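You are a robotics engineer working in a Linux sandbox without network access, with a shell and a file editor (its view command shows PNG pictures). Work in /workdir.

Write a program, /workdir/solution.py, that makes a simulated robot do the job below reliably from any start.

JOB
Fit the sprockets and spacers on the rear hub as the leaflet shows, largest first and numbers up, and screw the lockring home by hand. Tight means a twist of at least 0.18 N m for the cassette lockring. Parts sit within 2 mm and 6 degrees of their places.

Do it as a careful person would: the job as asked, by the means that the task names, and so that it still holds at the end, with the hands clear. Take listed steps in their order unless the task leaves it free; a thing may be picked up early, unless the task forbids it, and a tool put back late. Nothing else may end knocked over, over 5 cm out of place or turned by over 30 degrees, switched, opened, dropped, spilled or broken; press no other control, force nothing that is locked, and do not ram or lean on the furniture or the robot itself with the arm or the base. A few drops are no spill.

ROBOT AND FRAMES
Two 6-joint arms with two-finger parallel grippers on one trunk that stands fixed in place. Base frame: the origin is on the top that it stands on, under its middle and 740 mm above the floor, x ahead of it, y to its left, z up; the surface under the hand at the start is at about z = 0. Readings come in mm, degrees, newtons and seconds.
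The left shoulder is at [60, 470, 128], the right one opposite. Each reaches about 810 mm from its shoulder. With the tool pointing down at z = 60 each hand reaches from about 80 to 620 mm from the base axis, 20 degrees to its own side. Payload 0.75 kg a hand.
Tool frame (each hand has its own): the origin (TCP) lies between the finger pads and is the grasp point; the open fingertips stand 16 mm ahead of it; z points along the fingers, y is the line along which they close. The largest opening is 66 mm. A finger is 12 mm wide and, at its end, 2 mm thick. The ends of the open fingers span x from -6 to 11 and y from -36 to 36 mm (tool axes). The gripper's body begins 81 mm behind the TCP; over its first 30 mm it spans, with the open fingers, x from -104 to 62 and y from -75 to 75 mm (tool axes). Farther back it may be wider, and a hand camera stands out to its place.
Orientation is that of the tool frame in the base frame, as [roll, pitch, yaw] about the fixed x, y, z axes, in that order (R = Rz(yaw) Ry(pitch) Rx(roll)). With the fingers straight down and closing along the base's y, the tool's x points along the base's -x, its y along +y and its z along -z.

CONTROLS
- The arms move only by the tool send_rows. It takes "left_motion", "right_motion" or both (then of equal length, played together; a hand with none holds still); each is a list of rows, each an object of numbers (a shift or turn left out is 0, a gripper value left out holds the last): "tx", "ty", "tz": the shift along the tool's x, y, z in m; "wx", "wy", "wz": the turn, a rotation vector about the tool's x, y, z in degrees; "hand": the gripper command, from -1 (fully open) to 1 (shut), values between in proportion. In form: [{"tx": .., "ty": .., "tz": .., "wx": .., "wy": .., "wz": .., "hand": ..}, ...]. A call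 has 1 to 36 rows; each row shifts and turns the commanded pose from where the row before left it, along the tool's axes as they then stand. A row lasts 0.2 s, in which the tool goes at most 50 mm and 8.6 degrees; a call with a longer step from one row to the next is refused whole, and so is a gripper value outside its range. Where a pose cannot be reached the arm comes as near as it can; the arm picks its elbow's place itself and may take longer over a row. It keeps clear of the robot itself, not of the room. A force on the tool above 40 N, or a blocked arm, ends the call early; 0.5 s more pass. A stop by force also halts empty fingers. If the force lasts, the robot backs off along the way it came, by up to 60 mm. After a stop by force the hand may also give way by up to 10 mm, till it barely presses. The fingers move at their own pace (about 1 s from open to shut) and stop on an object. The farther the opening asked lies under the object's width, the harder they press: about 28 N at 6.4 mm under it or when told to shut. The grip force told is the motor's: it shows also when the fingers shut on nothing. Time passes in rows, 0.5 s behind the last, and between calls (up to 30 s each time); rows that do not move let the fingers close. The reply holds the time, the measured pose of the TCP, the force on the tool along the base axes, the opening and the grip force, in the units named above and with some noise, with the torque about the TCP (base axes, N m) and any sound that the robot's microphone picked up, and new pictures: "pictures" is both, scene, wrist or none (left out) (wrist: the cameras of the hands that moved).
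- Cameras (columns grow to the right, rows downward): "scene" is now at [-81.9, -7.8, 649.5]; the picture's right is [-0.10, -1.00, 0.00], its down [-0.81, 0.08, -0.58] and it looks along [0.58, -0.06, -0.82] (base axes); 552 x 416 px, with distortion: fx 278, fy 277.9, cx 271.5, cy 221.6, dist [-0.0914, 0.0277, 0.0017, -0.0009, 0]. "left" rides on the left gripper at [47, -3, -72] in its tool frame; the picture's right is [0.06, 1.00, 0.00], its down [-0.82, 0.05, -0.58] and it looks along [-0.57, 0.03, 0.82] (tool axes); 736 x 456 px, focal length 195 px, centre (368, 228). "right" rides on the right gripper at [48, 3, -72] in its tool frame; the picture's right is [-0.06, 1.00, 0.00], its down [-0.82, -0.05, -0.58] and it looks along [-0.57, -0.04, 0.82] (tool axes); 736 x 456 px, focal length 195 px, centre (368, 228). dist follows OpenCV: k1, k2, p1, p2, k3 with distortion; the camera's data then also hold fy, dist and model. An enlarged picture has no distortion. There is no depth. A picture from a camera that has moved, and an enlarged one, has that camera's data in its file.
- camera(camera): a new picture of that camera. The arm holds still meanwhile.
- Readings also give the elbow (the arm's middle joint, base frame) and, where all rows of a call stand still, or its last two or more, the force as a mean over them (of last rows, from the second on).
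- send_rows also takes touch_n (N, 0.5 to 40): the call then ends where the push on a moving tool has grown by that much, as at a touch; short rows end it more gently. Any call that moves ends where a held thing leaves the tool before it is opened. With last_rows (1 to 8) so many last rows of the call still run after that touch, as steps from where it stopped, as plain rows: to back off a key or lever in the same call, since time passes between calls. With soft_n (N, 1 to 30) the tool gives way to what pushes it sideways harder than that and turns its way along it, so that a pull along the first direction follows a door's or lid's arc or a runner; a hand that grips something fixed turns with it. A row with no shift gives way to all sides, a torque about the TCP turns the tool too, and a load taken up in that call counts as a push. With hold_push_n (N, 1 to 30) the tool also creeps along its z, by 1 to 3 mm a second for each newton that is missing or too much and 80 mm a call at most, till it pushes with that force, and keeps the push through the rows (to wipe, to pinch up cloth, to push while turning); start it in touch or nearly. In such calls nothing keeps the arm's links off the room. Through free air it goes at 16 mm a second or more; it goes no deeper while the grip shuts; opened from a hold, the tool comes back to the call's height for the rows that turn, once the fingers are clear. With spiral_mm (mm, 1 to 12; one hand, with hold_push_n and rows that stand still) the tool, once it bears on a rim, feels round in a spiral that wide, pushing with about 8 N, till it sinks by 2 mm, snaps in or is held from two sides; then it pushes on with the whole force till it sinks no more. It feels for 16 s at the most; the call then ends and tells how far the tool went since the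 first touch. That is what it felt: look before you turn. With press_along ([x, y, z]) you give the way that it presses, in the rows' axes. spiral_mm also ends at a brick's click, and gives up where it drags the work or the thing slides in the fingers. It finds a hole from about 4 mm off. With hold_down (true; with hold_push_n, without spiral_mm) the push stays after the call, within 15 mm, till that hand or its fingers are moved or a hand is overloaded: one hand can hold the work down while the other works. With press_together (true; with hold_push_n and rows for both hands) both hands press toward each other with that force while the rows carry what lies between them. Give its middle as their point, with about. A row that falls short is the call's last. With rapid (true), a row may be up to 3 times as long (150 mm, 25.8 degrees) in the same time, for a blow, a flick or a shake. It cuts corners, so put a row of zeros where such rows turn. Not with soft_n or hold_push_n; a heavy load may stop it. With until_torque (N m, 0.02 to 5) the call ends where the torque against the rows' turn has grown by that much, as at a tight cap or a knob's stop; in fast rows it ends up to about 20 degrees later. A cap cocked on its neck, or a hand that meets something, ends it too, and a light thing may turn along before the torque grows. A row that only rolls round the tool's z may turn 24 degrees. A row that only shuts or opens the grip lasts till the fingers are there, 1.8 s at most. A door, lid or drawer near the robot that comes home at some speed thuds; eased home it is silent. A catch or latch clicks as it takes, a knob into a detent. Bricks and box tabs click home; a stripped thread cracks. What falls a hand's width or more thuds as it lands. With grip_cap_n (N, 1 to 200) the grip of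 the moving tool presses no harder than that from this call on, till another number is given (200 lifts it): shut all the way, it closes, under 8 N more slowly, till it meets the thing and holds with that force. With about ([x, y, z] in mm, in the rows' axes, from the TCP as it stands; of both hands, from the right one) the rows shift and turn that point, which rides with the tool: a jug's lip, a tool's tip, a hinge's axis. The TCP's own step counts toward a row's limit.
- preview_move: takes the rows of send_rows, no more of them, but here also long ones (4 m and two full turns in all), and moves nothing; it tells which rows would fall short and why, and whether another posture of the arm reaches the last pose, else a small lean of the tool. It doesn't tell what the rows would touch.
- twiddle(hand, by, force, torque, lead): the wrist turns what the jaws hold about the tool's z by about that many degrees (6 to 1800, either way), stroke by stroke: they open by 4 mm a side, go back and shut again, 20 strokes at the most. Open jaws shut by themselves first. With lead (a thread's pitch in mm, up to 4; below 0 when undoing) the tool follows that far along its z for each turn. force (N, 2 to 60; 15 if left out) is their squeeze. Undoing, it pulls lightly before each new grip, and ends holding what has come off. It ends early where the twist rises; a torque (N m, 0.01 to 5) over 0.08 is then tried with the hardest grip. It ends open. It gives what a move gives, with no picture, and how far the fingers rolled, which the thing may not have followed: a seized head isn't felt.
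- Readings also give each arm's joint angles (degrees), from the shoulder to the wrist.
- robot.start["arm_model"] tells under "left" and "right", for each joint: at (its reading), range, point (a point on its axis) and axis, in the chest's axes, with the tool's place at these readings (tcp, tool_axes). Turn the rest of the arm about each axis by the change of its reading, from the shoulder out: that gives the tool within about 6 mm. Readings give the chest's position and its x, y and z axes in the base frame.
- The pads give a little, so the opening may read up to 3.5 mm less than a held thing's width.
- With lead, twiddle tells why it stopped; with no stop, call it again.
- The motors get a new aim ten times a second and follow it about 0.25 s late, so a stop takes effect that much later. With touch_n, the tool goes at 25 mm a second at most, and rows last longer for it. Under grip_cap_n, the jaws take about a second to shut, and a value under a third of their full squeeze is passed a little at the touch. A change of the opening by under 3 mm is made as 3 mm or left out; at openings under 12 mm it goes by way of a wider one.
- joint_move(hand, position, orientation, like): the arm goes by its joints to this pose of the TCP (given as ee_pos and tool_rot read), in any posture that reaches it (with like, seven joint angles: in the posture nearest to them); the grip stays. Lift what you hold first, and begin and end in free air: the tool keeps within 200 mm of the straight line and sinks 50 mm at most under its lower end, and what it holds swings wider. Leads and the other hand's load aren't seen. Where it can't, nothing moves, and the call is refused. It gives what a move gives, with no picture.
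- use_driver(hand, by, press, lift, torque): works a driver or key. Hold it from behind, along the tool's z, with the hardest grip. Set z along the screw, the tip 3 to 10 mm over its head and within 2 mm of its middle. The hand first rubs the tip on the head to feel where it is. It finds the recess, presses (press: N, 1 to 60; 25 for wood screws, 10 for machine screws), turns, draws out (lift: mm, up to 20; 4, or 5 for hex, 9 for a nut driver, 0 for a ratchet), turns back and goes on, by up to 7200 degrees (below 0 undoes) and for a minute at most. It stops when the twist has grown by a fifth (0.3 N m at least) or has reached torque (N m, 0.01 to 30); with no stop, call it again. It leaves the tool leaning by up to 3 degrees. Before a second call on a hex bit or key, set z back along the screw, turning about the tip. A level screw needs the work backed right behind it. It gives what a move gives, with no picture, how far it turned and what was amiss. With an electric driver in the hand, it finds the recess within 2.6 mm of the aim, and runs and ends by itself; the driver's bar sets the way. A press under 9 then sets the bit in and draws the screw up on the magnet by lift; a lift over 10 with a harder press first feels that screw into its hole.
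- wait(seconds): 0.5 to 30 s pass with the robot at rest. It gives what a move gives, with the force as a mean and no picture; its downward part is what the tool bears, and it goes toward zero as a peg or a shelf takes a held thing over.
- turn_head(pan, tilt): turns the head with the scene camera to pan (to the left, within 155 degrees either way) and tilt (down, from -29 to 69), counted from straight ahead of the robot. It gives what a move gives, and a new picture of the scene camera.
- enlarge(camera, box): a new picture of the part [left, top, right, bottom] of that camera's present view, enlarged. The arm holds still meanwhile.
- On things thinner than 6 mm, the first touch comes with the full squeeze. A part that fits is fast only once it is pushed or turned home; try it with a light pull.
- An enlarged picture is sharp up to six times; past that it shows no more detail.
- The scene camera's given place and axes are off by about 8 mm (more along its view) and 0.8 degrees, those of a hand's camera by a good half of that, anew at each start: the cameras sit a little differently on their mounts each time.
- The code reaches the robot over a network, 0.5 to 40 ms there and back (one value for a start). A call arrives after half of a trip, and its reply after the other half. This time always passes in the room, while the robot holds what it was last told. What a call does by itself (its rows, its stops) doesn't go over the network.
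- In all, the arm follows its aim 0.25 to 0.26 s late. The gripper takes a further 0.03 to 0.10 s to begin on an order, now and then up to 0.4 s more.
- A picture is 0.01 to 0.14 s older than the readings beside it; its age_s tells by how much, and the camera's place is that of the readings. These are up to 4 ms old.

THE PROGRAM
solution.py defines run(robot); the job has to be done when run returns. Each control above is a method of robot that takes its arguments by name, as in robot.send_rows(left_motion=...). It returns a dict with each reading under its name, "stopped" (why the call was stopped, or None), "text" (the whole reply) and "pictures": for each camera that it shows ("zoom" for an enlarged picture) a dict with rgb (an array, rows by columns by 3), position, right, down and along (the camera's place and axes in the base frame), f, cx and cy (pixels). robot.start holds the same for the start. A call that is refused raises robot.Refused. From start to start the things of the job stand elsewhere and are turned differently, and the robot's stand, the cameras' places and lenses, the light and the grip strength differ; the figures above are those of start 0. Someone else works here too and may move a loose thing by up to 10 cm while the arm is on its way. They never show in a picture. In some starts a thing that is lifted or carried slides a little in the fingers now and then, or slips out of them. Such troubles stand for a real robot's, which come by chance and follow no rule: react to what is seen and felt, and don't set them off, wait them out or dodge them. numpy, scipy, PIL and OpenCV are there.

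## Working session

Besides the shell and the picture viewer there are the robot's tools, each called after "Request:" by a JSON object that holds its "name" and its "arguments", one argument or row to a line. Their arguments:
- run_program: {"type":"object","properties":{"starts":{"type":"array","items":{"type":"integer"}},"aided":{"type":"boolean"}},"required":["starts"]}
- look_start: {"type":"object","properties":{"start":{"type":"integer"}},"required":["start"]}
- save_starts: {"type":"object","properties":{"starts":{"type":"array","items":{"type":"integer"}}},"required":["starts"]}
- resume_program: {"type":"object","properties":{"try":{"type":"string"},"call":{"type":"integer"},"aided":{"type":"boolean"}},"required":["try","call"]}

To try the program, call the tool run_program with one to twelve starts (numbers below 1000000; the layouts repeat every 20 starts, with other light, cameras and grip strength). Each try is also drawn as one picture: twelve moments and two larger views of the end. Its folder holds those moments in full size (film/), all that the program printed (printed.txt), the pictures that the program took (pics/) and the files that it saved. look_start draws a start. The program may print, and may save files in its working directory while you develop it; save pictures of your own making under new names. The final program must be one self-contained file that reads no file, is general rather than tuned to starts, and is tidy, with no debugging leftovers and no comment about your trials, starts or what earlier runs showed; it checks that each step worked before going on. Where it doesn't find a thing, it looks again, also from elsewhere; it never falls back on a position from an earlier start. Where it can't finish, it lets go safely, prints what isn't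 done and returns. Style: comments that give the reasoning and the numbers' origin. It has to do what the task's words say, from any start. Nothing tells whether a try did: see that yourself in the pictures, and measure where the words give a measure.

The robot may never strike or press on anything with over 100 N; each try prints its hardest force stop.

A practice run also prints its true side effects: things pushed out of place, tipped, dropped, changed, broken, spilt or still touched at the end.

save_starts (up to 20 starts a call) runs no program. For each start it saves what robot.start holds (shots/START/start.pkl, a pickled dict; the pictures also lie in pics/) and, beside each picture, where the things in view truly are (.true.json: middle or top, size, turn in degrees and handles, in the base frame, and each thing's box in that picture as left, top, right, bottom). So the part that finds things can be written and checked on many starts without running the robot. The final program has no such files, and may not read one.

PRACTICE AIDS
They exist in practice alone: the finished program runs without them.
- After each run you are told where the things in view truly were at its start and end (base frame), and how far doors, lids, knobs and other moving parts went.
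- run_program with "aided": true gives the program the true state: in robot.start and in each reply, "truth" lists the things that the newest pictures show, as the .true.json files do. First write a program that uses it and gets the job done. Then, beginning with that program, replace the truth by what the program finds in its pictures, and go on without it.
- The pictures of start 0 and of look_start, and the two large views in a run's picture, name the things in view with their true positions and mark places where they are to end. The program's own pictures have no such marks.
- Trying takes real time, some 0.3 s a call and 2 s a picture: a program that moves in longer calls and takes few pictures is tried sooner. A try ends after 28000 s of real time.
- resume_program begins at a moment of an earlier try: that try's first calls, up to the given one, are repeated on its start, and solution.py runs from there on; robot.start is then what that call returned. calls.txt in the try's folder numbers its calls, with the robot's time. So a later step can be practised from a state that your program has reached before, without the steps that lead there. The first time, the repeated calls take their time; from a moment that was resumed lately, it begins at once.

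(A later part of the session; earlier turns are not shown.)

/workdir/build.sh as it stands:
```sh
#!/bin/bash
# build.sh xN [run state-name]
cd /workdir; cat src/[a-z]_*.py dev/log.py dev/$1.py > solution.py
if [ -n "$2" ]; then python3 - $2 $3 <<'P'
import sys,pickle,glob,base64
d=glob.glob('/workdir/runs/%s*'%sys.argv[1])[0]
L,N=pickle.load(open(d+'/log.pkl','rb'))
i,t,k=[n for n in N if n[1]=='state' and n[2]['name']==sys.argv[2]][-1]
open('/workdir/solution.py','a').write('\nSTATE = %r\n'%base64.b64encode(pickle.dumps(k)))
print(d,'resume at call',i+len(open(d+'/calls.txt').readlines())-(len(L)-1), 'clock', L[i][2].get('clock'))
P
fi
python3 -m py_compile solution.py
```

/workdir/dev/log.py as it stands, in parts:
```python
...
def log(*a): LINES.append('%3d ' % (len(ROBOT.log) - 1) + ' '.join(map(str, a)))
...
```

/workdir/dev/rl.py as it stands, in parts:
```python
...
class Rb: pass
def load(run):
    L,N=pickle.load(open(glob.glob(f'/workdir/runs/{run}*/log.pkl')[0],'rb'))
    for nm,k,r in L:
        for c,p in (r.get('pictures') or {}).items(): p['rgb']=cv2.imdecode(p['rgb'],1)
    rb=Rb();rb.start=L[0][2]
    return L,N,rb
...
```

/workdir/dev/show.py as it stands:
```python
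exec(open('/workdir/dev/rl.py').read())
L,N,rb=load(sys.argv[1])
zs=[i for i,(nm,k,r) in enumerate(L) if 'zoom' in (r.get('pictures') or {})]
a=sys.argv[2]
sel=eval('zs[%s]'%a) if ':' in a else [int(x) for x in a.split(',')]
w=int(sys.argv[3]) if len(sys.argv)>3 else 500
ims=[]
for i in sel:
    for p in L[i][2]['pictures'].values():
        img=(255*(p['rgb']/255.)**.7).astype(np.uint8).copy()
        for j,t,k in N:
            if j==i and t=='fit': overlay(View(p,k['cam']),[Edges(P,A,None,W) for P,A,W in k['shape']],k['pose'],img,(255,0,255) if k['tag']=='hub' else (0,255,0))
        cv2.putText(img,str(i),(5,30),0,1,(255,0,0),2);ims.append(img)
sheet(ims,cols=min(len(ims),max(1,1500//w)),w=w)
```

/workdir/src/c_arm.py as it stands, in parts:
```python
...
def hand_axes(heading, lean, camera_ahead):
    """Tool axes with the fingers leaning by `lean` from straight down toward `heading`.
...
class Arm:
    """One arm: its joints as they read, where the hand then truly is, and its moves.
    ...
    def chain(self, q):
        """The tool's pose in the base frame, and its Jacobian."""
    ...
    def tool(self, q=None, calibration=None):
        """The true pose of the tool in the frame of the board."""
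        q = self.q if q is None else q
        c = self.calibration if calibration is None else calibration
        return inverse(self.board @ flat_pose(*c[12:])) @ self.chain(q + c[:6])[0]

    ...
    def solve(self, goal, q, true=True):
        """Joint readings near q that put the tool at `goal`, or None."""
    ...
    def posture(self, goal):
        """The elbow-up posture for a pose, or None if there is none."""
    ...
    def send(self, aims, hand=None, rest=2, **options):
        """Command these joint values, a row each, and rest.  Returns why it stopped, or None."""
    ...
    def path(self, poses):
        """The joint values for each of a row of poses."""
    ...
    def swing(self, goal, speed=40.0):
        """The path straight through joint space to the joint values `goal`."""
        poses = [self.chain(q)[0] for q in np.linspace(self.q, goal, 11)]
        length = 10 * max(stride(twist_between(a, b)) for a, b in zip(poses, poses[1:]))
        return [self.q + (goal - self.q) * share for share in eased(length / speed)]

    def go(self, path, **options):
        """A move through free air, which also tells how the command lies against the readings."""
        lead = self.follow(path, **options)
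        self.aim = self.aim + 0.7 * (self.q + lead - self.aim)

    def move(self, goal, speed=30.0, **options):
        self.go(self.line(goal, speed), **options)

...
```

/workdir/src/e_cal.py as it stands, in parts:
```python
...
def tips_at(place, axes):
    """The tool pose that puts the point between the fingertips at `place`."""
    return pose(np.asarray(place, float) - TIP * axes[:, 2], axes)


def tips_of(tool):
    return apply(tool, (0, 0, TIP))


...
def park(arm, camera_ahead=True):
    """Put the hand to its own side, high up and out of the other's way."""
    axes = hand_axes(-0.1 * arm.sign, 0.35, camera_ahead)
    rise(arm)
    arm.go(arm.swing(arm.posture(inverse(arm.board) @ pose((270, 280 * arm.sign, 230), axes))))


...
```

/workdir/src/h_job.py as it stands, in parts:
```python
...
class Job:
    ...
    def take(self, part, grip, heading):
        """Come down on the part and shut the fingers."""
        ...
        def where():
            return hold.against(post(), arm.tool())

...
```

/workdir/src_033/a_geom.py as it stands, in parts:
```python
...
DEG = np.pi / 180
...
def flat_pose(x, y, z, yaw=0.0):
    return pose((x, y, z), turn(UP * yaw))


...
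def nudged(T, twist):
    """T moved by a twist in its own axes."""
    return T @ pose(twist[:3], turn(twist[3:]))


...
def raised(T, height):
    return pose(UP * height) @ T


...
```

```bash
cd /workdir && grep -v station runs/035_start23/lines.txt | head -150 | cut -c1-150
```

```text
 16 right calibrated [1.14 0.57 0.68 0.89 1.34 1.39 2.12]
 32 left calibrated [2.1  2.46 1.04 2.09 3.46 3.59 1.59]
 34 ==  sprocket cluster TRUE (45 175 54 y0 t0)
 37  located  [44.80 175.13 48.90 | -0.1 -0.3 0.0] sh 0.81
 43  held     [45.04 175.04 50.25 | -5.0 -0.4 -0.1] sh 0.73 moved [ 0.24 -0.09  2.25 -4.96 -0.44 -0.15] 27.6
 43    grip: depth 2.7 tilt 5.0 27.6
 43 TROUBLE the sprocket cluster sits badly in the fingers
 44  held     [45.05 175.03 50.25 | -5.0 -0.5 -0.1] sh 0.74 moved [ 0.01 -0.01  0.    0.01 -0.02  0.01] 27.6
 48 --  sprocket cluster TRUE (45 176 54 y1 t0)
 51  located  [45.03 175.79 49.25 | -0.1 -0.3 0.9] sh 0.82
 60  held     [45.16 174.89 50.60 | -6.2 -0.5 1.7] sh 0.76 moved [ 0.11 -0.91  2.6  -6.26 -0.35  0.87] 28.0
 60    grip: depth 3.5 tilt 6.2 28.0
 60 TROUBLE the sprocket cluster sits badly in the fingers
 61  held     [45.15 174.91 50.62 | -6.3 -0.5 1.7] sh 0.76 moved [-0.    0.02  0.03 -0.05  0.04 -0.  ] 28.0
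 65 --  sprocket cluster TRUE (45 177 54 y2 t0)
 68  located  [45.42 176.26 48.99 | -0.1 -0.3 2.0] sh 0.82
 76  held     [45.25 175.54 50.32 | -4.7 -0.4 3.2] sh 0.75 moved [-0.19 -0.71  2.32 -4.72 -0.2   1.23] 27.6
 76    grip: depth 2.5 tilt 4.8 27.6
 79  held     [40.45 176.98 171.92 | -4.2 0.2 3.3] sh 0.74 moved [ 0.02 -0.09 -0.23 -0.04  0.04  0.07] 27.6
 81   attempt 
 83  held     [29.35 -1.90 160.14 | 6.8 -2.9 0.1] sh 0.74 moved [ 0.11  0.06  0.36  0.13 -0.06 -0.07] 27.6
 83  hub      [28.16 0.17 153.00 | -0.0 0.0 0.0] sh 0.42
 84   press  [-2.57 -0.45 0.25 | -0.5 -6.3 0.3] [-7.44 -8.96  3.  ] 0.0
 85   press  [-1.89 -0.18 0.39 | -1.2 -5.9 0.3] [-11.14 -10.51   5.2 ] 0.4
 86   press  [-0.30 -0.07 1.31 | -0.7 0.8 -0.0] [-7.67 -8.51  4.3 ] 0.4
 87   press  [-0.37 -0.43 1.28 | -1.0 0.8 -0.1] [-2.34 -4.22  5.9 ] 0.2
 88  held     [28.24 -0.40 154.46 | -1.3 -0.6 -0.1] sh 0.74 moved [-0.13 -0.06  0.18 -0.13 -0.07 -0.05] 27.6
 89   attempt 
 91  held     [25.96 -1.82 164.93 | 5.6 -3.3 0.1] sh 0.77 moved [-0.3  -0.14 -0.01  0.04  0.06 -0.02] 27.6
 91  hub      [28.41 0.18 153.01 | 0.0 0.0 0.0] sh 0.55
 92   press  [-3.74 -0.36 0.05 | -0.4 -6.7 -0.1] [-5.46 -5.14  9.7 ] 0.0
 93   press  [-1.27 -0.38 0.16 | -0.7 -6.4 -0.1] [-9.54 -9.69  5.4 ] 0.4
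 94   press  [-0.81 -0.34 0.80 | -0.9 0.5 -0.0] [-7.09 -8.55  6.3 ] 0.4
 95   press  [-1.38 -1.41 1.11 | -0.5 0.6 -0.0] [-3.24 -2.89  8.6 ] 0.2
 96  held     [28.80 -1.50 154.38 | -1.0 0.1 -0.2] sh 0.74 moved [-0.25  0.18  0.27 -0.16  0.26 -0.11] 27.6
 97   attempt 
 99  held     [28.13 -3.08 162.66 | 6.1 -3.1 0.0] sh 0.75 moved [-0.01  0.16 -0.25 -0.07  0.01  0.02] 27.6
 99  hub      [28.84 0.94 153.00 | 0.0 -0.0 0.0] sh 0.37
100   press  [-2.75 -0.59 0.04 | -0.6 -6.4 0.3] [-7.76 -8.11  4.9 ] 0.0
101   press  [-1.98 -0.50 0.14 | -1.0 -6.3 0.2] [-10.12  -9.87   5.5 ] 0.6
102   press  [-1.27 0.06 1.27 | -0.8 0.7 -0.0] [-8.03 -8.25  4.5 ] 0.6
103   press  [-1.37 -0.49 1.15 | -1.0 0.7 0.1] [-3.01 -4.23  7.3 ] 0.3
104  held     [28.41 -0.22 154.19 | -1.1 -0.1 0.4] sh 0.75 moved [-0.24  0.29  0.04  0.    0.51  0.31] 27.6
105   attempt 
107  held     [28.71 -0.46 162.72 | 6.2 -3.1 0.1] sh 0.79 moved [ 0.    0.21  0.05 -0.13 -0.01 -0.06] 27.6
107  hub      [28.31 0.42 153.00 | -0.0 0.0 -0.0] sh 0.45
108   press  [-3.26 -0.73 0.08 | -0.5 -6.9 0.2] [-3.15 -3.29 10.1 ] 0.0
109   press  [-2.36 -0.36 0.06 | -1.2 -6.2 0.3] [-10.66  -9.48   4.3 ] 0.7
110   press  [-0.97 -0.12 0.67 | -0.8 0.2 -0.4] [-5.95 -5.95  5.9 ] 0.7
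111   press  [-1.37 -0.84 0.84 | -1.0 0.7 -0.0] [-1.23 -2.2   5.4 ] 0.4
112  held     [28.37 -1.53 154.28 | -1.2 -0.1 -0.0] sh 0.75 moved [-0.06 -0.35  0.44 -0.16  0.44  0.  ] 27.6
113   attempt 
115  held     [26.69 -1.79 162.73 | 6.0 -3.3 0.0] sh 0.77 moved [-0.17  0.24  0.1  -0.06 -0.04 -0.01] 27.6
115  hub      [28.41 0.63 153.00 | -0.0 0.0 -0.0] sh 0.62
116   press  [-3.18 -0.77 -0.05 | -0.5 -6.8 -0.1] [-4.74 -6.12 10.1 ] 0.0
117   press  [-2.21 -0.30 0.02 | -1.3 -6.0 -0.1] [-10.21  -9.92   6.1 ] 0.8
118   press  [-1.52 -0.27 0.97 | -0.5 0.5 -0.2] [-7.28 -6.41  5.5 ] 0.8
119   press  [-1.76 -1.03 0.90 | -0.8 0.6 -0.2] [4.17 3.7  1.4 ] 0.4
120  held     [28.28 -1.27 154.36 | -1.1 0.0 -0.2] sh 0.74 moved [-0.24  0.13  0.47 -0.24  0.48  0.08] 27.6
121 TROUBLE the sprocket cluster does not go on
122  held     [27.78 -1.40 163.09 | -0.9 0.2 -0.3] sh 0.77 moved [-0.32 -0.2  -0.06 -0.    0.08 -0.02] 27.6
126  held     [44.49 173.32 67.03 | 6.8 -3.9 -0.1] sh 0.77 moved [-0.05 -0.02 -0.01 -0.05 -0.1  -0.07] 27.6
127   put back [0.69 -0.45 -2.22 | -0.4 -2.0 0.0]
131 --  sprocket cluster TRUE (45 176 54 y0 t0)
134  located  [45.32 175.43 49.04 | -0.1 -0.4 0.0] sh 0.81
141  held     [45.26 175.24 50.10 | -4.7 -0.5 1.7] sh 0.75 moved [-0.06 -0.19  2.1  -4.72 -0.38  1.68] 27.6
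141    grip: depth 2.4 tilt 4.8 27.6
144  held     [40.05 176.94 174.72 | -4.1 0.4 1.5] sh 0.73 moved [ 0.06 -0.12 -0.14 -0.15  0.06  0.02] 27.6
146   attempt 
148  held     [27.63 -1.49 159.86 | 6.8 -3.0 0.1] sh 0.76 moved [ 0.13  0.11  0.11  0.01 -0.04 -0.06] 27.6
148  hub      [28.41 0.69 153.00 | -0.0 0.0 -0.1] sh 0.37
149   press  [-2.46 -0.90 0.44 | -0.5 -6.7 0.2] [-7.99 -8.11  3.  ] 0.0
150   press  [-1.01 -0.34 0.20 | -0.9 -6.1 0.3] [-11.63 -10.65   4.  ] 0.9
151   press  [-0.03 -0.39 -3.91 | -0.7 0.6 0.3] [-10.43 -10.59   0.8 ] 0.9
152   press  [0.27 -0.27 -2.41 | -0.6 0.6 0.3] [ 1.56  0.24 -4.  ] 0.4
153  held     [28.69 0.70 150.69 | -1.1 -0.8 0.2] sh 0.76 moved [-0.07 -0.11  0.1  -0.38 -0.54 -0.09] 27.6
153   on [0.14 -0.25 -2.31 | -1.2 0.7 0.2]
156 --  sprocket cluster TRUE (30 1 128 y0 t0)
158  hub      [28.90 0.46 153.00 | 0.0 0.0 -0.0] sh 0.55
158  SEATED   [28.78 0.43 123.17 | -0.1 -0.1 -0.2] sh 0.82 122
158 ==  first spacer TRUE (-80 225 50 y0 t0) (-80 157 50 y0 t0) (-80 89 50 y0 t0)
161  located  [-79.97 89.73 47.49 | -0.0 0.1 -0.0] sh 0.98
169  held     [-80.41 89.33 47.98 | 0.0 1.5 -0.0] sh 0.95 moved [-0.44 -0.4  -0.02  0.01  1.5   0.02] 40.4
169    grip: depth -2.9 tilt 1.6 40.4
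169 TROUBLE the first spacer sits badly in the fingers
170  held     [-80.42 89.32 48.04 | 0.0 1.0 0.0] sh 0.94 moved [-0.01 -0.01  0.06 -0.   -0.46  0.02] 40.4
174 --  first spacer TRUE (-80 225 50 y0 t0) (-80 157 50 y0 t0) (-81 88 50 y0 t0)
177  located  [-80.47 88.85 47.57 | 0.0 0.1 -0.2] sh 0.97
182  held     [-80.24 88.90 47.69 | -0.2 0.1 -0.2] sh 0.90 moved [ 0.22  0.05 -0.31 -0.17  0.08 -0.08] 40.4
182    grip: depth -0.8 tilt 0.3 40.4
185  held     [-81.73 92.32 177.93 | 0.1 1.8 -3.3] sh 0.69 moved [-0.26  0.05 -0.33 -0.25  1.62 -3.09] 40.4
187   attempt 
189  held     [25.48 1.45 163.91 | -3.6 -8.1 -19.5] sh 0.73 moved [-0.5   0.04  0.48  0.31 -2.06 -0.  ] 40.4
189  hub      [29.07 0.52 152.99 | 0.0 0.0 0.1] sh 0.67
190   press  [0.17 -0.11 -3.08 | -0.1 -7.1 0.1] [ 1.31 -1.91  3.6 ] 0.0
191   press  [0.61 -0.22 -7.56 | -0.1 -6.7 0.0] [-8.38  8.07  0.1 ] 0.1
192   press  [0.51 -0.28 -8.22 | 0.0 0.3 0.0] [-5.99  5.81 -2.8 ] 0.1
193   press  [0.45 -0.26 -8.44 | 0.1 0.2 0.2] [ 1.57 -1.11  1.7 ] 0.1
194  held     [29.16 0.25 144.02 | 0.6 0.3 -19.0] sh 0.60 moved [-0.24  0.08 -0.54  0.33  0.32 -0.  ] 40.4
194   on [0.20 -0.21 -8.98 | 0.4 0.6 0.2]
197 --  first spacer TRUE (-80 225 50 y0 t0) (-80 157 50 y0 t0) (30 0 135 y-19 t0)
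199  hub      [28.79 0.22 153.00 | -0.0 0.0 -0.1] sh 0.70
199  SEATED   [28.83 0.25 133.83 | -0.2 0.2 0.0] sh 0.93 134
199 ==  17-tooth sprocket TRUE (60 -215 49 y0 t0)
203  located  [60.27 -214.84 48.27 | -0.0 0.2 0.0] sh 0.98
212  held     [58.72 -215.60 48.37 | 0.3 0.3 1.7] sh 0.91 moved [-1.56 -0.76  0.37  0.35  0.33  1.72] 64.8
212    grip: depth -3.1 tilt 0.8 64.8
212 TROUBLE the 17-tooth sprocket sits badly in the fingers
213  held     [58.73 -215.60 48.46 | 0.3 0.4 1.7] sh 0.93 moved [ 0.01  0.    0.09 -0.07  0.02 -0.01] 64.8
218 --  17-tooth sprocket TRUE (59 -215 49 y2 t0)
221  located  [58.59 -215.35 48.24 | -0.0 0.1 1.6] sh 0.97
228  held     [59.30 -216.24 50.36 | -1.1 6.4 6.4] sh 0.91 moved [ 0.69 -0.92  2.36 -0.62  6.45  4.8 ] 65.6
228    grip: depth -0.1 tilt 7.0 65.6
228 TROUBLE the 17-tooth sprocket sits badly in the fingers
229  held     [59.31 -216.24 50.35 | -1.1 6.3 6.4] sh 0.93 moved [ 0.    0.   -0.    0.01 -0.07 -0.01] 65.6
234 --  17-tooth sprocket TRUE (64 -215 195 y7 t11)
237  located  [63.09 -213.99 48.04 | 0.0 0.0 5.4] sh 0.13
237  anyhow   [63.23 -213.03 59.93 | 12.3 -19.0 -37.7] sh 0.25 TRUE (61 -215 81 y5 t12)
242  anyhow   [-65.61 -114.44 48.04 | -11.8 -4.0 6.0] sh 0.33 TRUE (20 -241 220 y19 t36)
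243  anyhow   [-63.80 -116.16 52.71 | -2.9 -13.1 -120.5] sh 0.37 TRUE (20 -241 220 y19 t36)
244  anyhow   [54.85 -115.47 60.76 | -18.0 17.2 -5.4] sh 0.27 TRUE (20 -241 220 y19 t36)
245  anyhow   [55.68 -102.87 30.24 | -2.9 2.8 -117.7] sh 0.31 TRUE (20 -241 220 y19 t36)
249  anyhow   [-39.29 -146.05 71.92 | -1.6 -39.9 12.5] sh 0.17 TRUE (26 -290 218 y12 t37)
250  anyhow   [-37.17 -144.34 66.89 | -25.9 -27.2 128.6] sh 0.21 TRUE (26 -290 218 y12 t37)
251  anyhow   [-50.89 -150.15 72.11 | -30.2 -28.7 -97.1] sh 0.22 TRUE (26 -290 218 y12 t37)
252  anyhow   [-28.13 -145.66 66.01 | -41.8 -1.8 -87.9] sh 0.21 TRUE (26 -290 218 y12 t37)
256  anyhow   [56.44 -108.62 36.07 | -0.9 -19.5 78.6] sh 0.31 TRUE (32 -187 219 y23 t36)
257  anyhow   [0.27 -31.31 24.23 | -2.1 -2.8 -86.3] sh 0.21 TRUE (32 -187 219 y23 t36)
258  anyhow   [53.67 -108.79 32.00 | -7.0 1.4 39.6] sh 0.30 TRUE (32 -187 219 y23 t36)
259  anyhow   [53.85 -109.82 36.81 | -9.8 2.5 41.2] sh 0.26 TRUE (32 -187 219 y23 t36)
263  anyhow   [-2.65 34.18 33.77 | 8.7 -7.9 53.4] sh 0.25 TRUE (35 -82 217 y30 t36)
264  anyhow   [55.37 -33.90 24.35 | 11.1 1.0 29.9] sh 0.15 TRUE (35 -82 217 y30 t36)
265  anyhow   [0.34 37.80 29.46 | 10.2 2.3 -52.5] sh 0.30 TRUE (35 -82 217 y30 t36)
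266  anyhow   [40.35 -13.56 168.04 | -29.4 3.6 -99.4] sh 0.26 TRUE (35 -82 217 y30 t36)
270  anyhow   [-190.02 -367.91 24.25 | 41.1 -3.1 -153.9] sh 0.15 TRUE (-128 -307 217 y42 t36)
271  anyhow   [-72.39 -212.02 77.58 | -33.6 32.9 125.0] sh 0.20 TRUE (-128 -307 217 y42 t36)
272  anyhow   [-68.09 -211.26 67.38 | -27.6 28.4 4.7] sh 0.22 TRUE (-128 -307 217 y42 t36)
273  anyhow   [-64.88 -206.39 35.38 | 8.1 14.5 -38.6] sh 0.25 TRUE (-128 -307 217 y42 t36)
277  anyhow   [-62.49 -111.56 29.23 | 5.6 6.7 -137.1] sh 0.30 TRUE (-124 -200 218 y47 t36)
278  anyhow   [-64.52 -115.97 52.19 | -19.6 -2.9 -64.3] sh 0.30 TRUE (-124 -200 218 y47 t36)
279  anyhow   [-72.93 -204.83 73.97 | 40.4 5.6 121.6] sh 0.18 TRUE (-124 -200 218 y47 t36)
280  anyhow   [-68.57 -202.90 64.24 | 41.4 -0.0 33.0] sh 0.20 TRUE (-124 -200 218 y47 t36)
284  anyhow   [-63.16 -116.36 36.93 | 7.6 0.7 -80.8] sh 0.30 TRUE (-123 -92 218 y50 t36)
285  anyhow   [-64.85 -115.11 51.62 | -0.9 20.7 -99.0] sh 0.30 TRUE (-123 -92 218 y50 t36)
286  anyhow   [-66.20 -113.15 54.35 | 17.0 4.6 -101.3] sh 0.31 TRUE (-123 -92 218 y50 t36)
287  anyhow   [8.49 -35.84 29.07 | 1.5 1.1 -86.7] sh 0.23 TRUE (-123 -92 218 y50 t36)
292  anyhow   [-9.14 -42.55 33.49 | 12.3 -6.3 95.7] sh 0.28 TRUE (26 -302 234 y-10 t26)
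293  anyhow   [37.27 8.90 162.00 | -40.7 20.8 128.5] sh 0.24 TRUE (26 -302 234 y-10 t26)
294  anyhow   [-3.66 -32.73 31.61 | -25.7 3.5 -61.8] sh 0.27 TRUE (25 -302 234 y-10 t26)
295  anyhow   [-8.85 -44.63 28.65 | 8.6 -4.4 6.2] sh 0.26 TRUE (25 -302 234 y-10 t26)
```

```bash
cd /workdir && cat > /tmp/s.py <<'E'
exec(open('/workdir/dev/rl.py').read())
L,N,rb=load('035_start35')
for i in range(40,50):
    nm,k,r=L[i]; print(i,nm,len(k.get('left_motion',[])),r.get('clock'),r.get('left_ee_pos'),r.get('left_opening'),r.get('left_gripper_force'),r.get('left_force'),[ (t['centre'],t['tilt']) for t in r.get('truth') or [] if 'cluster' in t['name']])
print(L[46][2]['text'][:900])
E
python3 /tmp/s.py; python3 dev/show.py 035_start35 37,42,45,51 700; cat runs/035_start35/printed.txt | head
```

```text
40 send_rows 4 83.5 [388.8, 225.0, 71.8] 38.0 0.1 [0.0, -0.3, 2.2] [([385.0, 195.0, 54.0], 0)]
41 send_rows 6 85.5 [389.1, 225.4, 71.0] 27.6 32.9 [2.7, -1.6, 7.1] [([385.0, 195.0, 54.0], 1)]
42 enlarge 0 None None None None None [([385.0, 195.0, 54.0], 1)]
43 send_rows 6 87.3 [386.4, 225.8, 91.5] 27.6 33.3 [0.9, -0.2, -6.3] [([383.0, 196.0, 74.0], 1)]
44 send_rows 8 89.4 [387.1, 225.1, 194.9] 27.6 32.8 [1.2, -0.6, -5.1] [([384.0, 196.0, 175.0], 1)]
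45 enlarge 0 None None None None None [([384.0, 196.0, 175.0], 1)]
46 send_rows 11 92.8 [383.4, 64.7, 211.0] 0.0 26.0 [-4.7, 7.1, -3.3] [([127.0, 248.0, 6.0], 0)]
47 send_rows 3 93.9 [383.4, 64.6, 211.1] 0.0 25.7 [-3.3, 5.9, -3.3] [([127.0, 248.0, 6.0], 0)]
48 send_rows 6 96.9 [383.7, 64.7, 211.0] 35.9 0.2 [2.5, -2.1, 1.6] [([127.0, 248.0, 6.0], 0)]
49 send_rows 7 98.9 [383.5, 63.7, 234.2] 35.9 0.1 [-6.9, 10.4, -5.3] [([127.0, 248.0, 6.0], 0)]
clock: 92.8
left_ee_pos: [383.4, 64.7, 211.0]
left_tool_rot: [-175.1, -6.4, -20.7]
left_force: [-4.7, 7.1, -3.3]
left_moment: [-0.2, -0.06, -0.03]
left_opening: 0.0
left_gripper_force: 26.0
left_joint angles: [54.4, 33.7, 0.0, 44.0, -7.8, 99.7, -147.6]
left_elbow: [186.1, 294.1, 345.0]
right_ee_pos: [265.6, -296.1, 233.6]
right_tool_rot: [-179.7, -21.5, 8.9]
right_force: [1.0, 1.1, 1.1]
right_moment: [-0.08, 0.08, 0.01]
right_opening: 65.9
right_gripper_force: 0.2
right_joint angles: [50.4, -28.4, 0.0, 118.6, -14.5, 73.7, -136.4]
right_elbow: [2.9, -539.7, 420.1]
left joints allow a turn about the tool's z of: [20.0, -320.0]
chest position: [-0.1, 0.2, 128.0]
chest axes: [[1.0, 0.0, 0.0], [0.0, 1.0, 0.0], [0.0, 0.0, 1.0]]
head pan, tilt: [0.3, 55.1]
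stopped in row 8 (left hand): the held thing left the tool; the commanded pose is now the measured one
311 FAILED the sprocket cluster is not found
```

View /tmp/a.png

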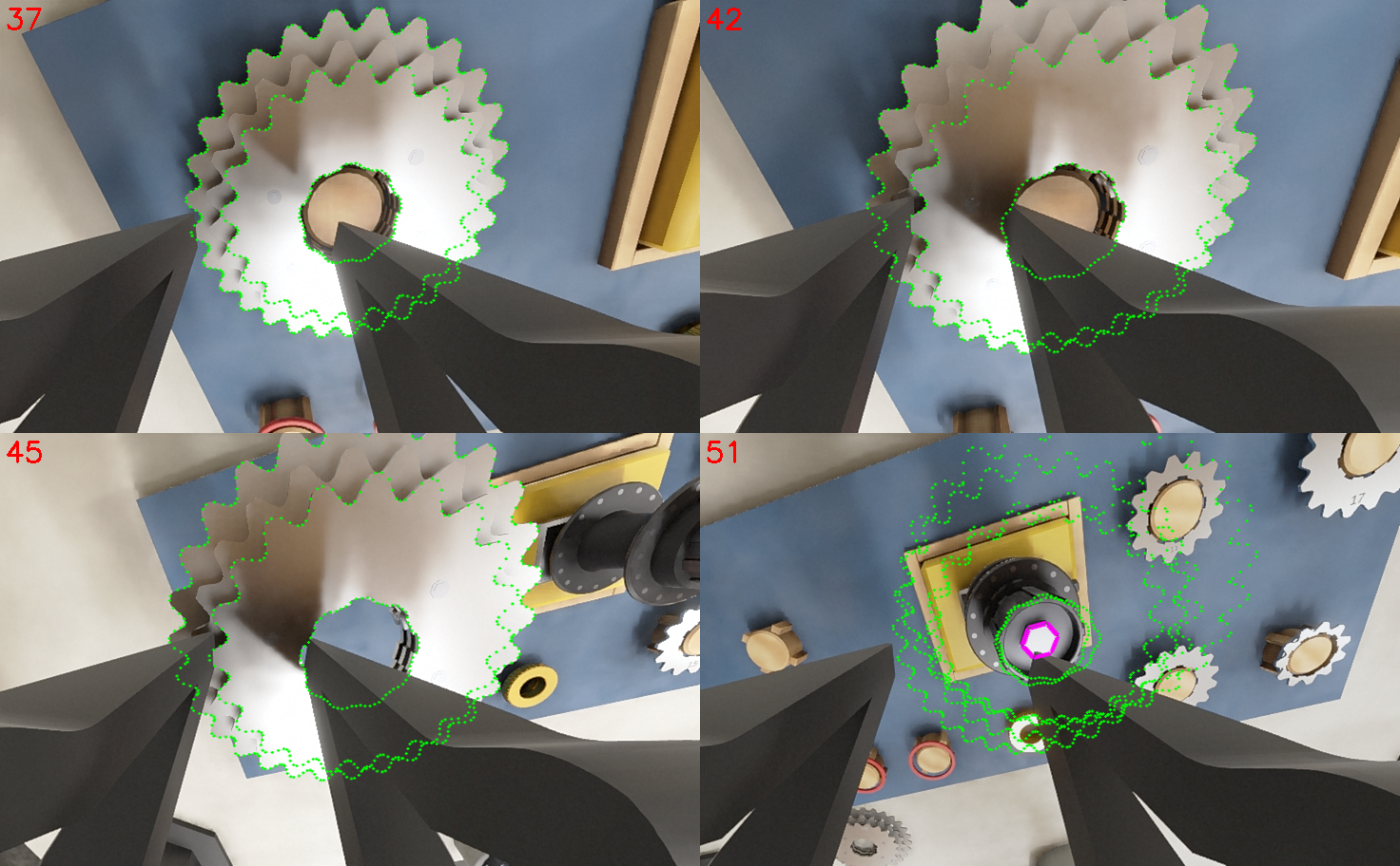

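```bash
cd /workdir && cat > /tmp/s.py <<'E'
exec(open('/workdir/dev/rl.py').read())
def dump(run,a,b,side):
    L,N,rb=load(run)
    prev=None
    for i in range(a,b):
        nm,k,r=L[i]
        if nm!='send_rows' or side+'_motion' not in k: continue
        R=Rotation.from_euler('xyz',r[side+'_tool_rot'],degrees=True).as_matrix()
        rows=k[side+'_motion']; s=R@np.array([sum(x.get(c,0) for x in rows) for c in ('tx','ty','tz')])*1000
        p=np.array(r[side+'_ee_pos'])+16*R[:,2]
        print(i,len(rows),'cmd',s,'got',p-prev if prev is not None else '',p,r[side+'_opening'],r[side+'_force'],r[side+'_joint angles'][1:4:2]);prev=p
dump('035_start23',160,170,'left');dump('035_start23',176,183,'left');dump('035_start23',202,213,'right');dump('035_start23',220,229,'right')
L,N,rb=load('035_start26');print(L[269][2]['right_joint angles'],rb.start['arm_model']['right']['range'])
E
python3 /tmp/s.py
```

```text
160 8 cmd [  -2.19   -0.44 -116.19] got  [158.8   98.93  75.98] 51.6 [0.6, -1.0, 4.4] [6.4, 113.6]
162 3 cmd [-1.25  1.52 -2.02] got [-1.93  0.73 -2.36] [156.87  99.66  73.61] 51.6 [0.0, -2.2, 3.1] [6.5, 113.9]
163 3 cmd [  0.58   0.61 -17.03] got [ -0.52   0.7  -17.71] [156.35 100.36  55.9 ] 51.6 [-0.2, -1.4, 3.5] [8.3, 115.4]
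164 3 cmd [ 0.53 -0.16  2.86] got [ 0.98  0.52 -1.11] [157.33 100.88  54.79] 51.6 [0.2, -4.3, 1.1] [8.3, 115.6]
165 4 cmd [ -1.92   0.02 -12.74] got [ -1.48   0.05 -11.39] [155.84 100.93  43.4 ] 51.6 [-0.1, -1.1, 1.8] [9.5, 116.6]
166 3 cmd [ 2.08 -3.14  7.41] got [ 0.74  1.63 -0.44] [156.58 102.56  42.96] 51.6 [0.4, 0.4, -3.2] [9.5, 116.6]
167 3 cmd [-0.62 -2.48  5.61] got [ 0.13 -1.02  3.23] [156.72 101.54  46.19] 51.6 [0.8, -1.5, -4.7] [9.0, 116.5]
168 7 cmd [0. 0. 0.] got [ 0.21 -1.01  1.92] [156.93 100.53  48.11] 40.4 [0.1, -1.2, -0.1] [8.8, 116.5]
176 8 cmd [  -3.68    2.07 -109.76] got  [155.99  97.02  74.73] 51.2 [-0.6, -1.1, 1.9] [6.8, 113.3]
178 3 cmd [2.01 1.65 4.84] got [ 2.18  1.94 -2.11] [158.17  98.96  72.61] 51.2 [-0.2, -6.0, -1.2] [6.8, 113.7]
179 3 cmd [ -2.61   1.06 -22.38] got [ -1.94   0.72 -14.21] [156.24  99.68  58.4 ] 51.2 [-1.2, -0.8, 3.3] [8.0, 115.3]
180 5 cmd [  1.42   0.52 -12.63] got [  0.46   0.07 -12.43] [156.69  99.75  45.98] 51.2 [-1.0, -1.0, 3.5] [9.3, 116.1]
181 7 cmd [0. 0. 0.] got [ 0.67 -0.01 -0.46] [157.37  99.74  45.51] 40.4 [-0.8, 0.1, 5.2] [9.5, 116.1]
202 9 cmd [   2.46   -0.96 -115.05] got  [ 318.78 -185.53   63.67] 66.0 [-0.6, 0.7, 3.5] [-3.2, 132.5]
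204 3 cmd [ 2.2  -2.03 -0.01] got [ 1.15 -3.02 -1.17] [ 319.93 -188.55   62.5 ] 66.0 [-1.9, -1.6, 1.1] [-3.2, 132.6]
205 3 cmd [ 8.72  6.34 -2.18] got [ 9.2   2.86 -3.18] [ 329.12 -185.69   59.31] 66.0 [-3.1, -3.5, 0.7] [-1.6, 131.5]
206 3 cmd [-4.77 -1.02 -4.47] got [-1.41  1.44 -1.03] [ 327.71 -184.25   58.28] 66.0 [0.6, 1.1, 2.9] [-1.4, 131.7]
207 3 cmd [-0.49 -0.79 -0.59] got [-1.07 -0.98 -2.77] [ 326.64 -185.23   55.51] 66.0 [0.1, -0.6, 0.7] [-1.1, 131.9]
208 6 cmd [  0.99   0.16 -20.5 ] got [  0.58   1.86 -19.89] [ 327.22 -183.37   35.62] 66.0 [-0.2, 0.5, 3.3] [2.1, 133.0]
209 3 cmd [ 0.63 -1.02  3.74] got [ 0.09 -1.54 -0.62] [ 327.31 -184.91   35.  ] 66.0 [2.1, 2.9, -1.3] [2.1, 133.1]
210 10 cmd [-9.39 -2.42  4.19] got [-6.9  -3.12  3.89] [ 320.41 -188.03   38.89] 66.0 [4.0, 4.4, -2.4] [0.3, 134.7]
211 9 cmd [0. 0. 0.] got [-0.26  0.3   0.35] [ 320.15 -187.73   39.24] 64.8 [7.5, 6.5, -0.6] [0.2, 135.0]
220 9 cmd [   1.53   -2.17 -125.64] got  [ 319.18 -187.91   63.41] 66.0 [0.3, 0.4, 3.1] [-3.8, 133.1]
222 3 cmd [-0.56  0.23  0.55] got [-0.4  -0.33 -0.61] [ 318.78 -188.24   62.8 ] 66.0 [-0.4, -1.2, 0.5] [-3.7, 133.1]
223 3 cmd [ 8.81  5.62 -2.66] got [ 5.66  3.98 -4.57] [ 324.44 -184.26   58.23] 66.0 [-3.1, -3.5, 1.4] [-1.9, 132.3]
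224 6 cmd [ -1.47  -3.18 -25.61] got [  0.41   0.12 -21.18] [ 324.86 -184.14   37.05] 66.0 [-0.2, 0.8, 2.5] [1.2, 133.8]
225 3 cmd [ 0.18 -0.26 -1.03] got [-0.11 -0.03 -1.52] [ 324.75 -184.17   35.53] 66.0 [-0.8, 0.0, 2.2] [1.5, 133.8]
226 10 cmd [-8.49 -2.73  7.61] got [-4.64 -4.45  2.72] [ 320.11 -188.61   38.25] 66.0 [9.5, 7.2, -4.7] [0.1, 135.3]
227 9 cmd [0. 0. 0.] got [-0.2  0.   0.2] [ 319.91 -188.61   38.45] 65.6 [8.5, 8.8, -0.2] [0.1, 135.4]
[66.2, 49.7, 0.0, 26.0, -18.5, 87.0, -132.5] [[-175.0, 175.0], [-104.0, 70.0], [0.0, 0.0], [2.0, 178.0], [-175.0, 175.0], [-105.0, 126.0], [-175.0, 175.0]]
```

```bash
cd /workdir && cat > /tmp/fr.py <<'E'
exec(open('/workdir/dev/rl.py').read())
def series(run,side):
    L,N=pickle.load(open(glob.glob(f'/workdir/runs/{run}*/log.pkl')[0],'rb'))
    for p in L[0][2]['pictures'].values(): p['rgb']=cv2.imdecode(p['rgb'],1)
    rb=Rb();rb.start=L[0][2]
    a=Arm(rb,side); out=[]; cmd=a.chain(a.q)[0]; qc=a.q.copy()
    for i,(nm,k,r) in enumerate(L):
        if nm!='send_rows' or side+'_motion' not in k: continue
        q0=a.q.copy(); qc0=qc.copy(); path=[qc]
        for x in k[side+'_motion']:
            cmd=nudged(cmd,np.array([x.get(c,0) for c in ('tx','ty','tz','wx','wy','wz')])*[1000,1000,1000,DEG,DEG,DEG])
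            s=a.solve(cmd,qc,true=False); qc=qc if s is None else s; path.append(qc)
        a.take(r)
        if r['stopped']: cmd=a.chain(a.q)[0]; qc=a.q.copy()
        J=a.chain(a.q)[1]; tau=J.T@np.r_[np.array(r[side+'_force'])/1000,r[side+'_moment']]
        out.append(dict(i=i,q=a.q.copy(),dq=a.q-q0,e=qc-a.q,dc=qc-qc0,tau=tau,open=a.opening,gf=r[side+'_gripper_force'],n=len(path)-1,path=np.array(path)))
    return out
if __name__=='__main__':
  for run in ('035_start23','035_start26','035_start30','033_start20','033_start21','033_start27','033_start35'):
    for side in ('left','right'):
        S=[s for s in series(run,side) if s['gf']<3]
        dq=np.array([s['dq'] for s in S]);t=np.array([s['tau'] for s in S]);e=np.array([s['e'] for s in S])
        f=[];l=[];sd=[]
        for j in range(6):
            p=dq[:,j]>1*DEG;m=dq[:,j]<-1*DEG
            f.append((np.median(t[p,j])-np.median(t[m,j]))/2);l.append((np.median(e[p,j])-np.median(e[m,j]))/2/DEG)
            sd.append(np.median(np.abs(np.r_[t[p,j]-np.median(t[p,j]),t[m,j]-np.median(t[m,j])])))
        print(run,side[0],'fric',np.array(f),'mad',np.array(sd),'lag',np.array(l))
E
python3 /tmp/fr.py
```

```text
035_start23 l fric [-0.06 -0.31 -1.63  0.01 -0.04 -0.  ] mad [0.15 0.59 0.54 0.12 0.65 0.02] lag [0.09 0.54 0.41 0.07 0.13 0.04]
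035_start23 r fric [-0.06  0.08 -1.7   0.02  0.83  0.01] mad [0.12 0.28 0.32 0.08 0.38 0.03] lag [0.06 0.5  0.37 0.14 0.17 0.17]
035_start26 l fric [-0.06 -0.35 -1.1   0.06 -0.04  0.01] mad [0.24 0.26 0.46 0.06 0.2  0.02] lag [ 0.01  0.41  0.32 -0.05  0.09 -0.04]
035_start26 r fric [-0.26  0.23 -2.11  0.01  1.09  0.01] mad [0.23 0.39 0.47 0.09 0.57 0.03] lag [0.13 0.67 0.41 0.1  0.08 0.03]
035_start30 l fric [-0.18 -0.24 -1.61 -0.03  0.79 -0.01] mad [0.13 0.32 0.48 0.07 0.74 0.02] lag [0.12 0.38 0.23 0.05 0.13 0.17]
035_start30 r fric [-0.29 -0.36 -1.6   0.01  0.17  0.  ] mad [0.14 0.32 0.45 0.06 0.37 0.02] lag [0.07 0.43 0.44 0.04 0.24 0.1 ]
033_start20 l fric [-0.17  0.06 -1.62 -0.02  0.86  0.01] mad [0.17 0.75 0.61 0.07 0.83 0.03] lag [ 0.07  0.46  0.2  -0.01  0.25  0.1 ]
033_start20 r fric [-0.2   0.05 -1.74  0.02  0.78  0.01] mad [0.21 0.48 0.33 0.06 0.42 0.02] lag [0.19 0.37 0.34 0.08 0.08 0.12]
033_start21 l fric [-0.16 -0.24 -1.22  0.01 -0.07 -0.  ] mad [0.13 0.22 0.43 0.08 0.29 0.02] lag [ 0.08  0.25  0.22 -0.04  0.18 -0.03]
033_start21 r fric [-0.1  -0.38 -1.74  0.05  1.    0.02] mad [0.19 0.25 0.4  0.08 0.35 0.02] lag [ 0.11  0.39  0.17  0.01  0.07 -0.06]
033_start27 l fric [-0.08 -0.21 -1.39 -0.07 -0.02 -0.02] mad [0.1  0.29 0.47 0.11 0.45 0.03] lag [ 0.21  0.27  0.37 -0.1   0.23  0.06]
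033_start27 r fric [-0.13 -0.4  -1.33  0.05 -0.04  0.01] mad [0.13 0.26 0.38 0.11 0.21 0.03] lag [0.19 0.38 0.32 0.09 0.23 0.03]
033_start35 l fric [-0.07 -0.22 -1.55 -0.01  0.65 -0.01] mad [0.17 0.39 0.42 0.07 0.31 0.02] lag [ 0.08  0.38  0.4  -0.04  0.19  0.05]
033_start35 r fric [-0.1   0.05 -1.98  0.    1.    0.  ] mad [0.23 0.43 0.31 0.07 0.49 0.03] lag [ 0.16  0.38  0.12  0.11  0.01 -0.04]
```

```bash
cd /workdir && cat > /tmp/fr2.py <<'E'
import sys; sys.argv=['x']; __name__='m'
exec(open('/tmp/fr.py').read())
import os
if not os.path.exists('/tmp/ser.pkl'):
    D={}
    for run in ('035_start23','035_start26','035_start30','035_start35','033_start20','033_start21','033_start27','033_start35'):
        for side in ('left','right'): D[run,side]=series(run,side)
    pickle.dump(D,open('/tmp/ser.pkl','wb'))
D=pickle.load(open('/tmp/ser.pkl','rb'))
for s in D['035_start23','left']:
    if 156<s['i']<183: print(s['i'],s['n'],'dc',s['dc']/DEG,'dq',s['dq']/DEG,'e',s['e']/DEG)
E
python3 /tmp/fr2.py | tr -s ' '
```

```text
157 4 dc [-0.44 -3.69 4.07 1.12 -4.29 1.22] dq [-0.36 -3.36 3.2 1.03 -4. 1.14] e [-0.08 -1.4 1.09 0.25 -0.66 0.46]
159 9 dc [ 23.75 -18.57 30.49 -19.84 -7.88 47.1 ] dq [ 23.42 -19.35 31.39 -20.09 -8.45 47.5 ] e [ 0.25 -0.61 0.19 0.5 -0.09 0.06]
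160 8 dc [ -0.28 8.35 12.8 -2.87 -17.75 8.73] dq [ -0.15 7.17 12.5 -3.14 -17.35 8.89] e [ 0.13 0.57 0.5 0.77 -0.49 -0.1 ]
162 3 dc [-0.05 -0.05 0.35 0.52 -0.28 -0.38] dq [ 0.03 0.08 0.22 0.51 -0.28 -0.63] e [ 0.04 0.43 0.63 0.77 -0.49 0.16]
163 3 dc [-0.04 1.64 1.61 -1.18 -2.87 2.09] dq [ 0.03 1.69 1.62 -1.01 -2.84 2. ] e [-0.03 0.39 0.61 0.6 -0.52 0.24]
164 3 dc [-0.1 -0.49 0.05 0.02 -0.04 0.03] dq [-0.2 0.07 0.12 0.04 -0.19 0.24] e [ 0.07 -0.17 0.54 0.58 -0.37 0.03]
165 4 dc [ 0.31 1.49 0.81 -0.72 -1.7 1.07] dq [ 0.28 1.16 1.04 -0.99 -1.91 1.59] e [ 0.11 0.17 0.31 0.85 -0.15 -0.48]
166 3 dc [-0.4 -0.7 -0.72 0.39 0.39 -0.52] dq [-0.25 0.01 -0.03 0.47 0.27 -0.88] e [-0.04 -0.54 -0.37 0.76 -0.04 -0.13]
167 3 dc [ 0.21 -0.7 -0.14 -0.35 -0.06 0.34] dq [ 0.05 -0.42 -0.07 -0.15 0.07 0.11] e [ 0.11 -0.82 -0.45 0.56 -0.17 0.11]
168 7 dc [0. 0. 0. 0. 0. 0.] dq [-0.01 -0.26 -0.02 -0.12 -0.12 0.39] e [ 0.11 -0.56 -0.43 0.68 -0.05 -0.29]
171 3 dc [-0.05 0.25 0.31 0.08 -0.18 0.22] dq [-0.05 -0.06 0.01 0.09 -0.19 -0.12] e [ 0.11 -0.25 -0.14 0.66 -0.03 0.05]
172 4 dc [0. 0. 0. 0. 0. 0.] dq [ 0.05 -0.01 -0.01 -0.01 -0.02 0.13] e [ 0.07 -0.24 -0.13 0.67 -0.01 -0.08]
173 6 dc [-0.05 -3.24 -2.38 1.57 4.03 -2.67] dq [-0.01 -2.77 -1.86 1.39 3.76 -2.43] e [ 0.02 -0.7 -0.65 0.85 0.25 -0.32]
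174 8 dc [ -0.17 -6.78 -13.01 3.6 17.74 -9.32] dq [ -0.18 -6.63 -13.19 4.03 17.89 -9.83] e [ 0.03 -0.85 -0.46 0.42 0.1 0.19]
175 3 dc [ 0.24 1.76 -0.73 -0.39 1.1 -0.42] dq [ 0.19 0.55 -0.75 -0.51 1.22 -0.07] e [ 0.08 0.36 -0.45 0.54 -0.02 -0.15]
176 8 dc [ 0.18 6.72 13.67 -3.28 -18.14 9.25] dq [ 0.3 6.95 12.55 -3.28 -17.68 9.11] e [-0.04 0.13 0.67 0.54 -0.48 -0.01]
178 3 dc [-0.38 -1.07 0.4 0.08 -0.18 0.07] dq [-0.4 -0.04 0.49 -0.03 -0.44 0.12] e [-0.02 -0.9 0.59 0.64 -0.22 -0.07]
179 3 dc [ 0.4 2.48 1.54 -0.99 -2.69 1.74] dq [ 0.23 1.14 1.6 -0.86 -2.56 1.86] e [ 0.15 0.44 0.53 0.52 -0.35 -0.19]
180 5 dc [-0.25 1.45 0.85 -0.71 -1.84 1.11] dq [-0.17 1.46 0.72 -0.53 -1.74 0.73] e [ 0.07 0.43 0.66 0.34 -0.45 0.19]
181 7 dc [0. 0. 0. 0. 0. 0.] dq [ 0.05 0.09 0.1 -0.44 -0.08 0.38] e [ 0.02 0.35 0.56 0.77 -0.38 -0.19]
```

```bash
cd /workdir && cat > /tmp/fr3.py <<'E'
import pickle,numpy as np
np.set_printoptions(precision=2,suppress=True,linewidth=190)
DEG=np.pi/180
D=pickle.load(open('/tmp/ser.pkl','rb'))
def run(L0,adapt,gain,stuckrule,show=False):
    errs=[];rev=[]
    for key,S in D.items():
        L=np.array(L0)*DEG; q=S[0]['q']; b=S[0]['e'].copy(); last=np.zeros(6)
        for s in S[1:]:
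            p=q.copy(); d=np.zeros(6)
            for qc in s['path'][1:]:
                n=np.clip(p,qc-b-L,qc-b+L); d=np.where(np.abs(n-p)>1e-5,np.sign(n-p),d); p=n
            r=p-s['q']; free=s['gf']<3 and s['n']!=10
            small=np.abs(s['dc'][:3]).max()<3*DEG
            R=(d*last<0)
            if free and small and np.abs(s['dc']).max()>0: errs.append(r/DEG); rev.append(R)
            if free or not small:
                moved=(d!=0)
                if small and adapt:
                    g=adapt*R*d*r
                    L=np.clip(L+g,0.03*DEG,1.2*DEG); b=b+g*d; r=r-2*g*d
                stuck=np.abs(s['dq'])<0.08*DEG
                b=b+gain*r*(~stuck if stuckrule else 1)
            last=np.where(d!=0,d,last)
            q=s['q']
        if show: print(key,L/DEG)
    e=np.array(errs);R=np.array(rev)
    print(L0,adapt,gain,stuckrule,'rms',np.sqrt((e**2).mean(0))[:3],'rev',np.array([np.sqrt((e[R[:,j],j]**2).mean()) for j in range(3)]),'n',len(e),'p95',np.percentile(abs(e),95,0)[:3])
for L in ([.12,.6,.28,.1,.1,.06],[.08,.5,.4,.1,.1,.06],[.08,.45,.5,.1,.1,.06],[.05,.55,.45,.1,.1,.06]):
    run(L,0,.7,0)
L=[.08,.5,.4,.1,.1,.06]
for a,g,s in ((0,.4,0),(0,.7,1),(0,1,1),(.1,.7,0),(.1,.5,1),(.2,.7,1)): run(L,a,g,s)
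run(L,.1,.7,1,True)
E
python3 /tmp/fr3.py
```

```text
[0.12, 0.6, 0.28, 0.1, 0.1, 0.06] 0 0.7 0 rms [0.12 0.22 0.29] rev [0.14 0.3  0.35] n 529 p95 [0.26 0.44 0.62]
[0.08, 0.5, 0.4, 0.1, 0.1, 0.06] 0 0.7 0 rms [0.13 0.23 0.3 ] rev [0.16 0.32 0.39] n 529 p95 [0.28 0.44 0.59]
[0.08, 0.45, 0.5, 0.1, 0.1, 0.06] 0 0.7 0 rms [0.13 0.25 0.32] rev [0.16 0.35 0.45] n 529 p95 [0.28 0.51 0.63]
[0.05, 0.55, 0.45, 0.1, 0.1, 0.06] 0 0.7 0 rms [0.15 0.22 0.31] rev [0.18 0.3  0.44] n 529 p95 [0.32 0.42 0.61]
[0.08, 0.5, 0.4, 0.1, 0.1, 0.06] 0 0.4 0 rms [0.14 0.25 0.28] rev [0.17 0.31 0.35] n 529 p95 [0.3  0.51 0.57]
[0.08, 0.5, 0.4, 0.1, 0.1, 0.06] 0 0.7 1 rms [0.15 0.26 0.3 ] rev [0.16 0.31 0.4 ] n 529 p95 [0.31 0.52 0.6 ]
[0.08, 0.5, 0.4, 0.1, 0.1, 0.06] 0 1 1 rms [0.15 0.26 0.33] rev [0.16 0.35 0.46] n 529 p95 [0.29 0.52 0.67]
[0.08, 0.5, 0.4, 0.1, 0.1, 0.06] 0.1 0.7 0 rms [0.12 0.21 0.29] rev [0.15 0.29 0.39] n 529 p95 [0.28 0.44 0.61]
[0.08, 0.5, 0.4, 0.1, 0.1, 0.06] 0.1 0.5 1 rms [0.14 0.23 0.29] rev [0.15 0.28 0.34] n 529 p95 [0.29 0.5  0.6 ]
[0.08, 0.5, 0.4, 0.1, 0.1, 0.06] 0.2 0.7 1 rms [0.13 0.22 0.3 ] rev [0.15 0.29 0.36] n 529 p95 [0.29 0.45 0.58]
('035_start23', 'left') [0.15 0.57 0.39 0.24 0.14 0.13]
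('035_start23', 'right') [0.14 0.63 0.44 0.13 0.23 0.17]
('035_start26', 'left') [0.04 0.41 0.44 0.03 0.14 0.03]
('035_start26', 'right') [0.12 0.6  0.41 0.06 0.13 0.08]
('035_start30', 'left') [0.14 0.59 0.31 0.18 0.19 0.06]
('035_start30', 'right') [0.1  0.51 0.46 0.15 0.19 0.03]
('035_start35', 'left') [0.15 0.5  0.37 0.13 0.07 0.04]
('035_start35', 'right') [0.1  0.54 0.32 0.06 0.13 0.07]
('033_start20', 'left') [0.11 0.91 0.25 0.05 0.27 0.13]
('033_start20', 'right') [0.1  0.55 0.4  0.12 0.08 0.06]
('033_start21', 'left') [0.12 0.61 0.25 0.08 0.1  0.07]
('033_start21', 'right') [0.09 0.58 0.39 0.07 0.13 0.1 ]
('033_start27', 'left') [0.12 0.58 0.23 0.12 0.06 0.12]
('033_start27', 'right') [0.14 0.55 0.36 0.07 0.06 0.03]
('033_start35', 'left') [0.12 0.57 0.37 0.05 0.09 0.03]
('033_start35', 'right') [0.1  0.51 0.39 0.1  0.09 0.09]
[0.08, 0.5, 0.4, 0.1, 0.1, 0.06] 0.1 0.7 1 rms [0.14 0.23 0.3 ] rev [0.15 0.29 0.39] n 529 p95 [0.29 0.49 0.62]
```

```bash
cd /workdir && cat > dev/x17.py <<'E'
def experiment(robot):
    job = Job(robot)
    for arm in job.arms.values(): park(arm, False)
    rng = np.random.default_rng(1)
    for side in ('left', 'right'):
        arm = job.arms[side]; park(arm)
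        for x, y, h in ((160, 150, -8), (300, 195, 10), (380, 100, -8)):
            for speed, lag, rest, part in ((10, .28, 2, 0), (4, .28, 2, 0), (4, .4, 3, 0), (2, .4, 3, 0), (4, .4, 3, .25)):
                arm.LAG = np.array([0.12, 0.58, lag, 0.1, 0.1, 0.06]) * DEG
                goal = tips_at((x + rng.normal() * 3, y * arm.sign + rng.normal() * 3, 110), hand_axes(h * DEG * arm.sign, 26 * DEG, True))
                arm.go(arm.swing(arm.posture(raised(goal, 100))))
                arm.move(flat_pose(*rng.normal(size=2), 28) @ goal)
                out = []
                for above, across, height in ((11, .7, 3), (0, 1, .7)):
                    g = raised(goal, above)
                    for n in range(6):
                        miss = tips_of(arm.tool()) - tips_of(g)
                        if np.linalg.norm(miss[:2]) < across and abs(miss[2]) < height: break
                        arm.move(raised(g, part * miss[2] * (miss[2] > 4)), speed, rest=rest)
                        out.append('%.1f,%.1f' % (np.linalg.norm((tips_of(arm.tool()) - tips_of(g))[:2]), (tips_of(arm.tool()) - tips_of(g))[2]))
                    out.append('|')
                arm.send([], rest=5)
                log(side[0], x, (speed, lag, rest, part), *out, tips_of(arm.tool()) - tips_of(goal))
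        park(arm)
E
./build.sh x17
```

```text
(no output)
```

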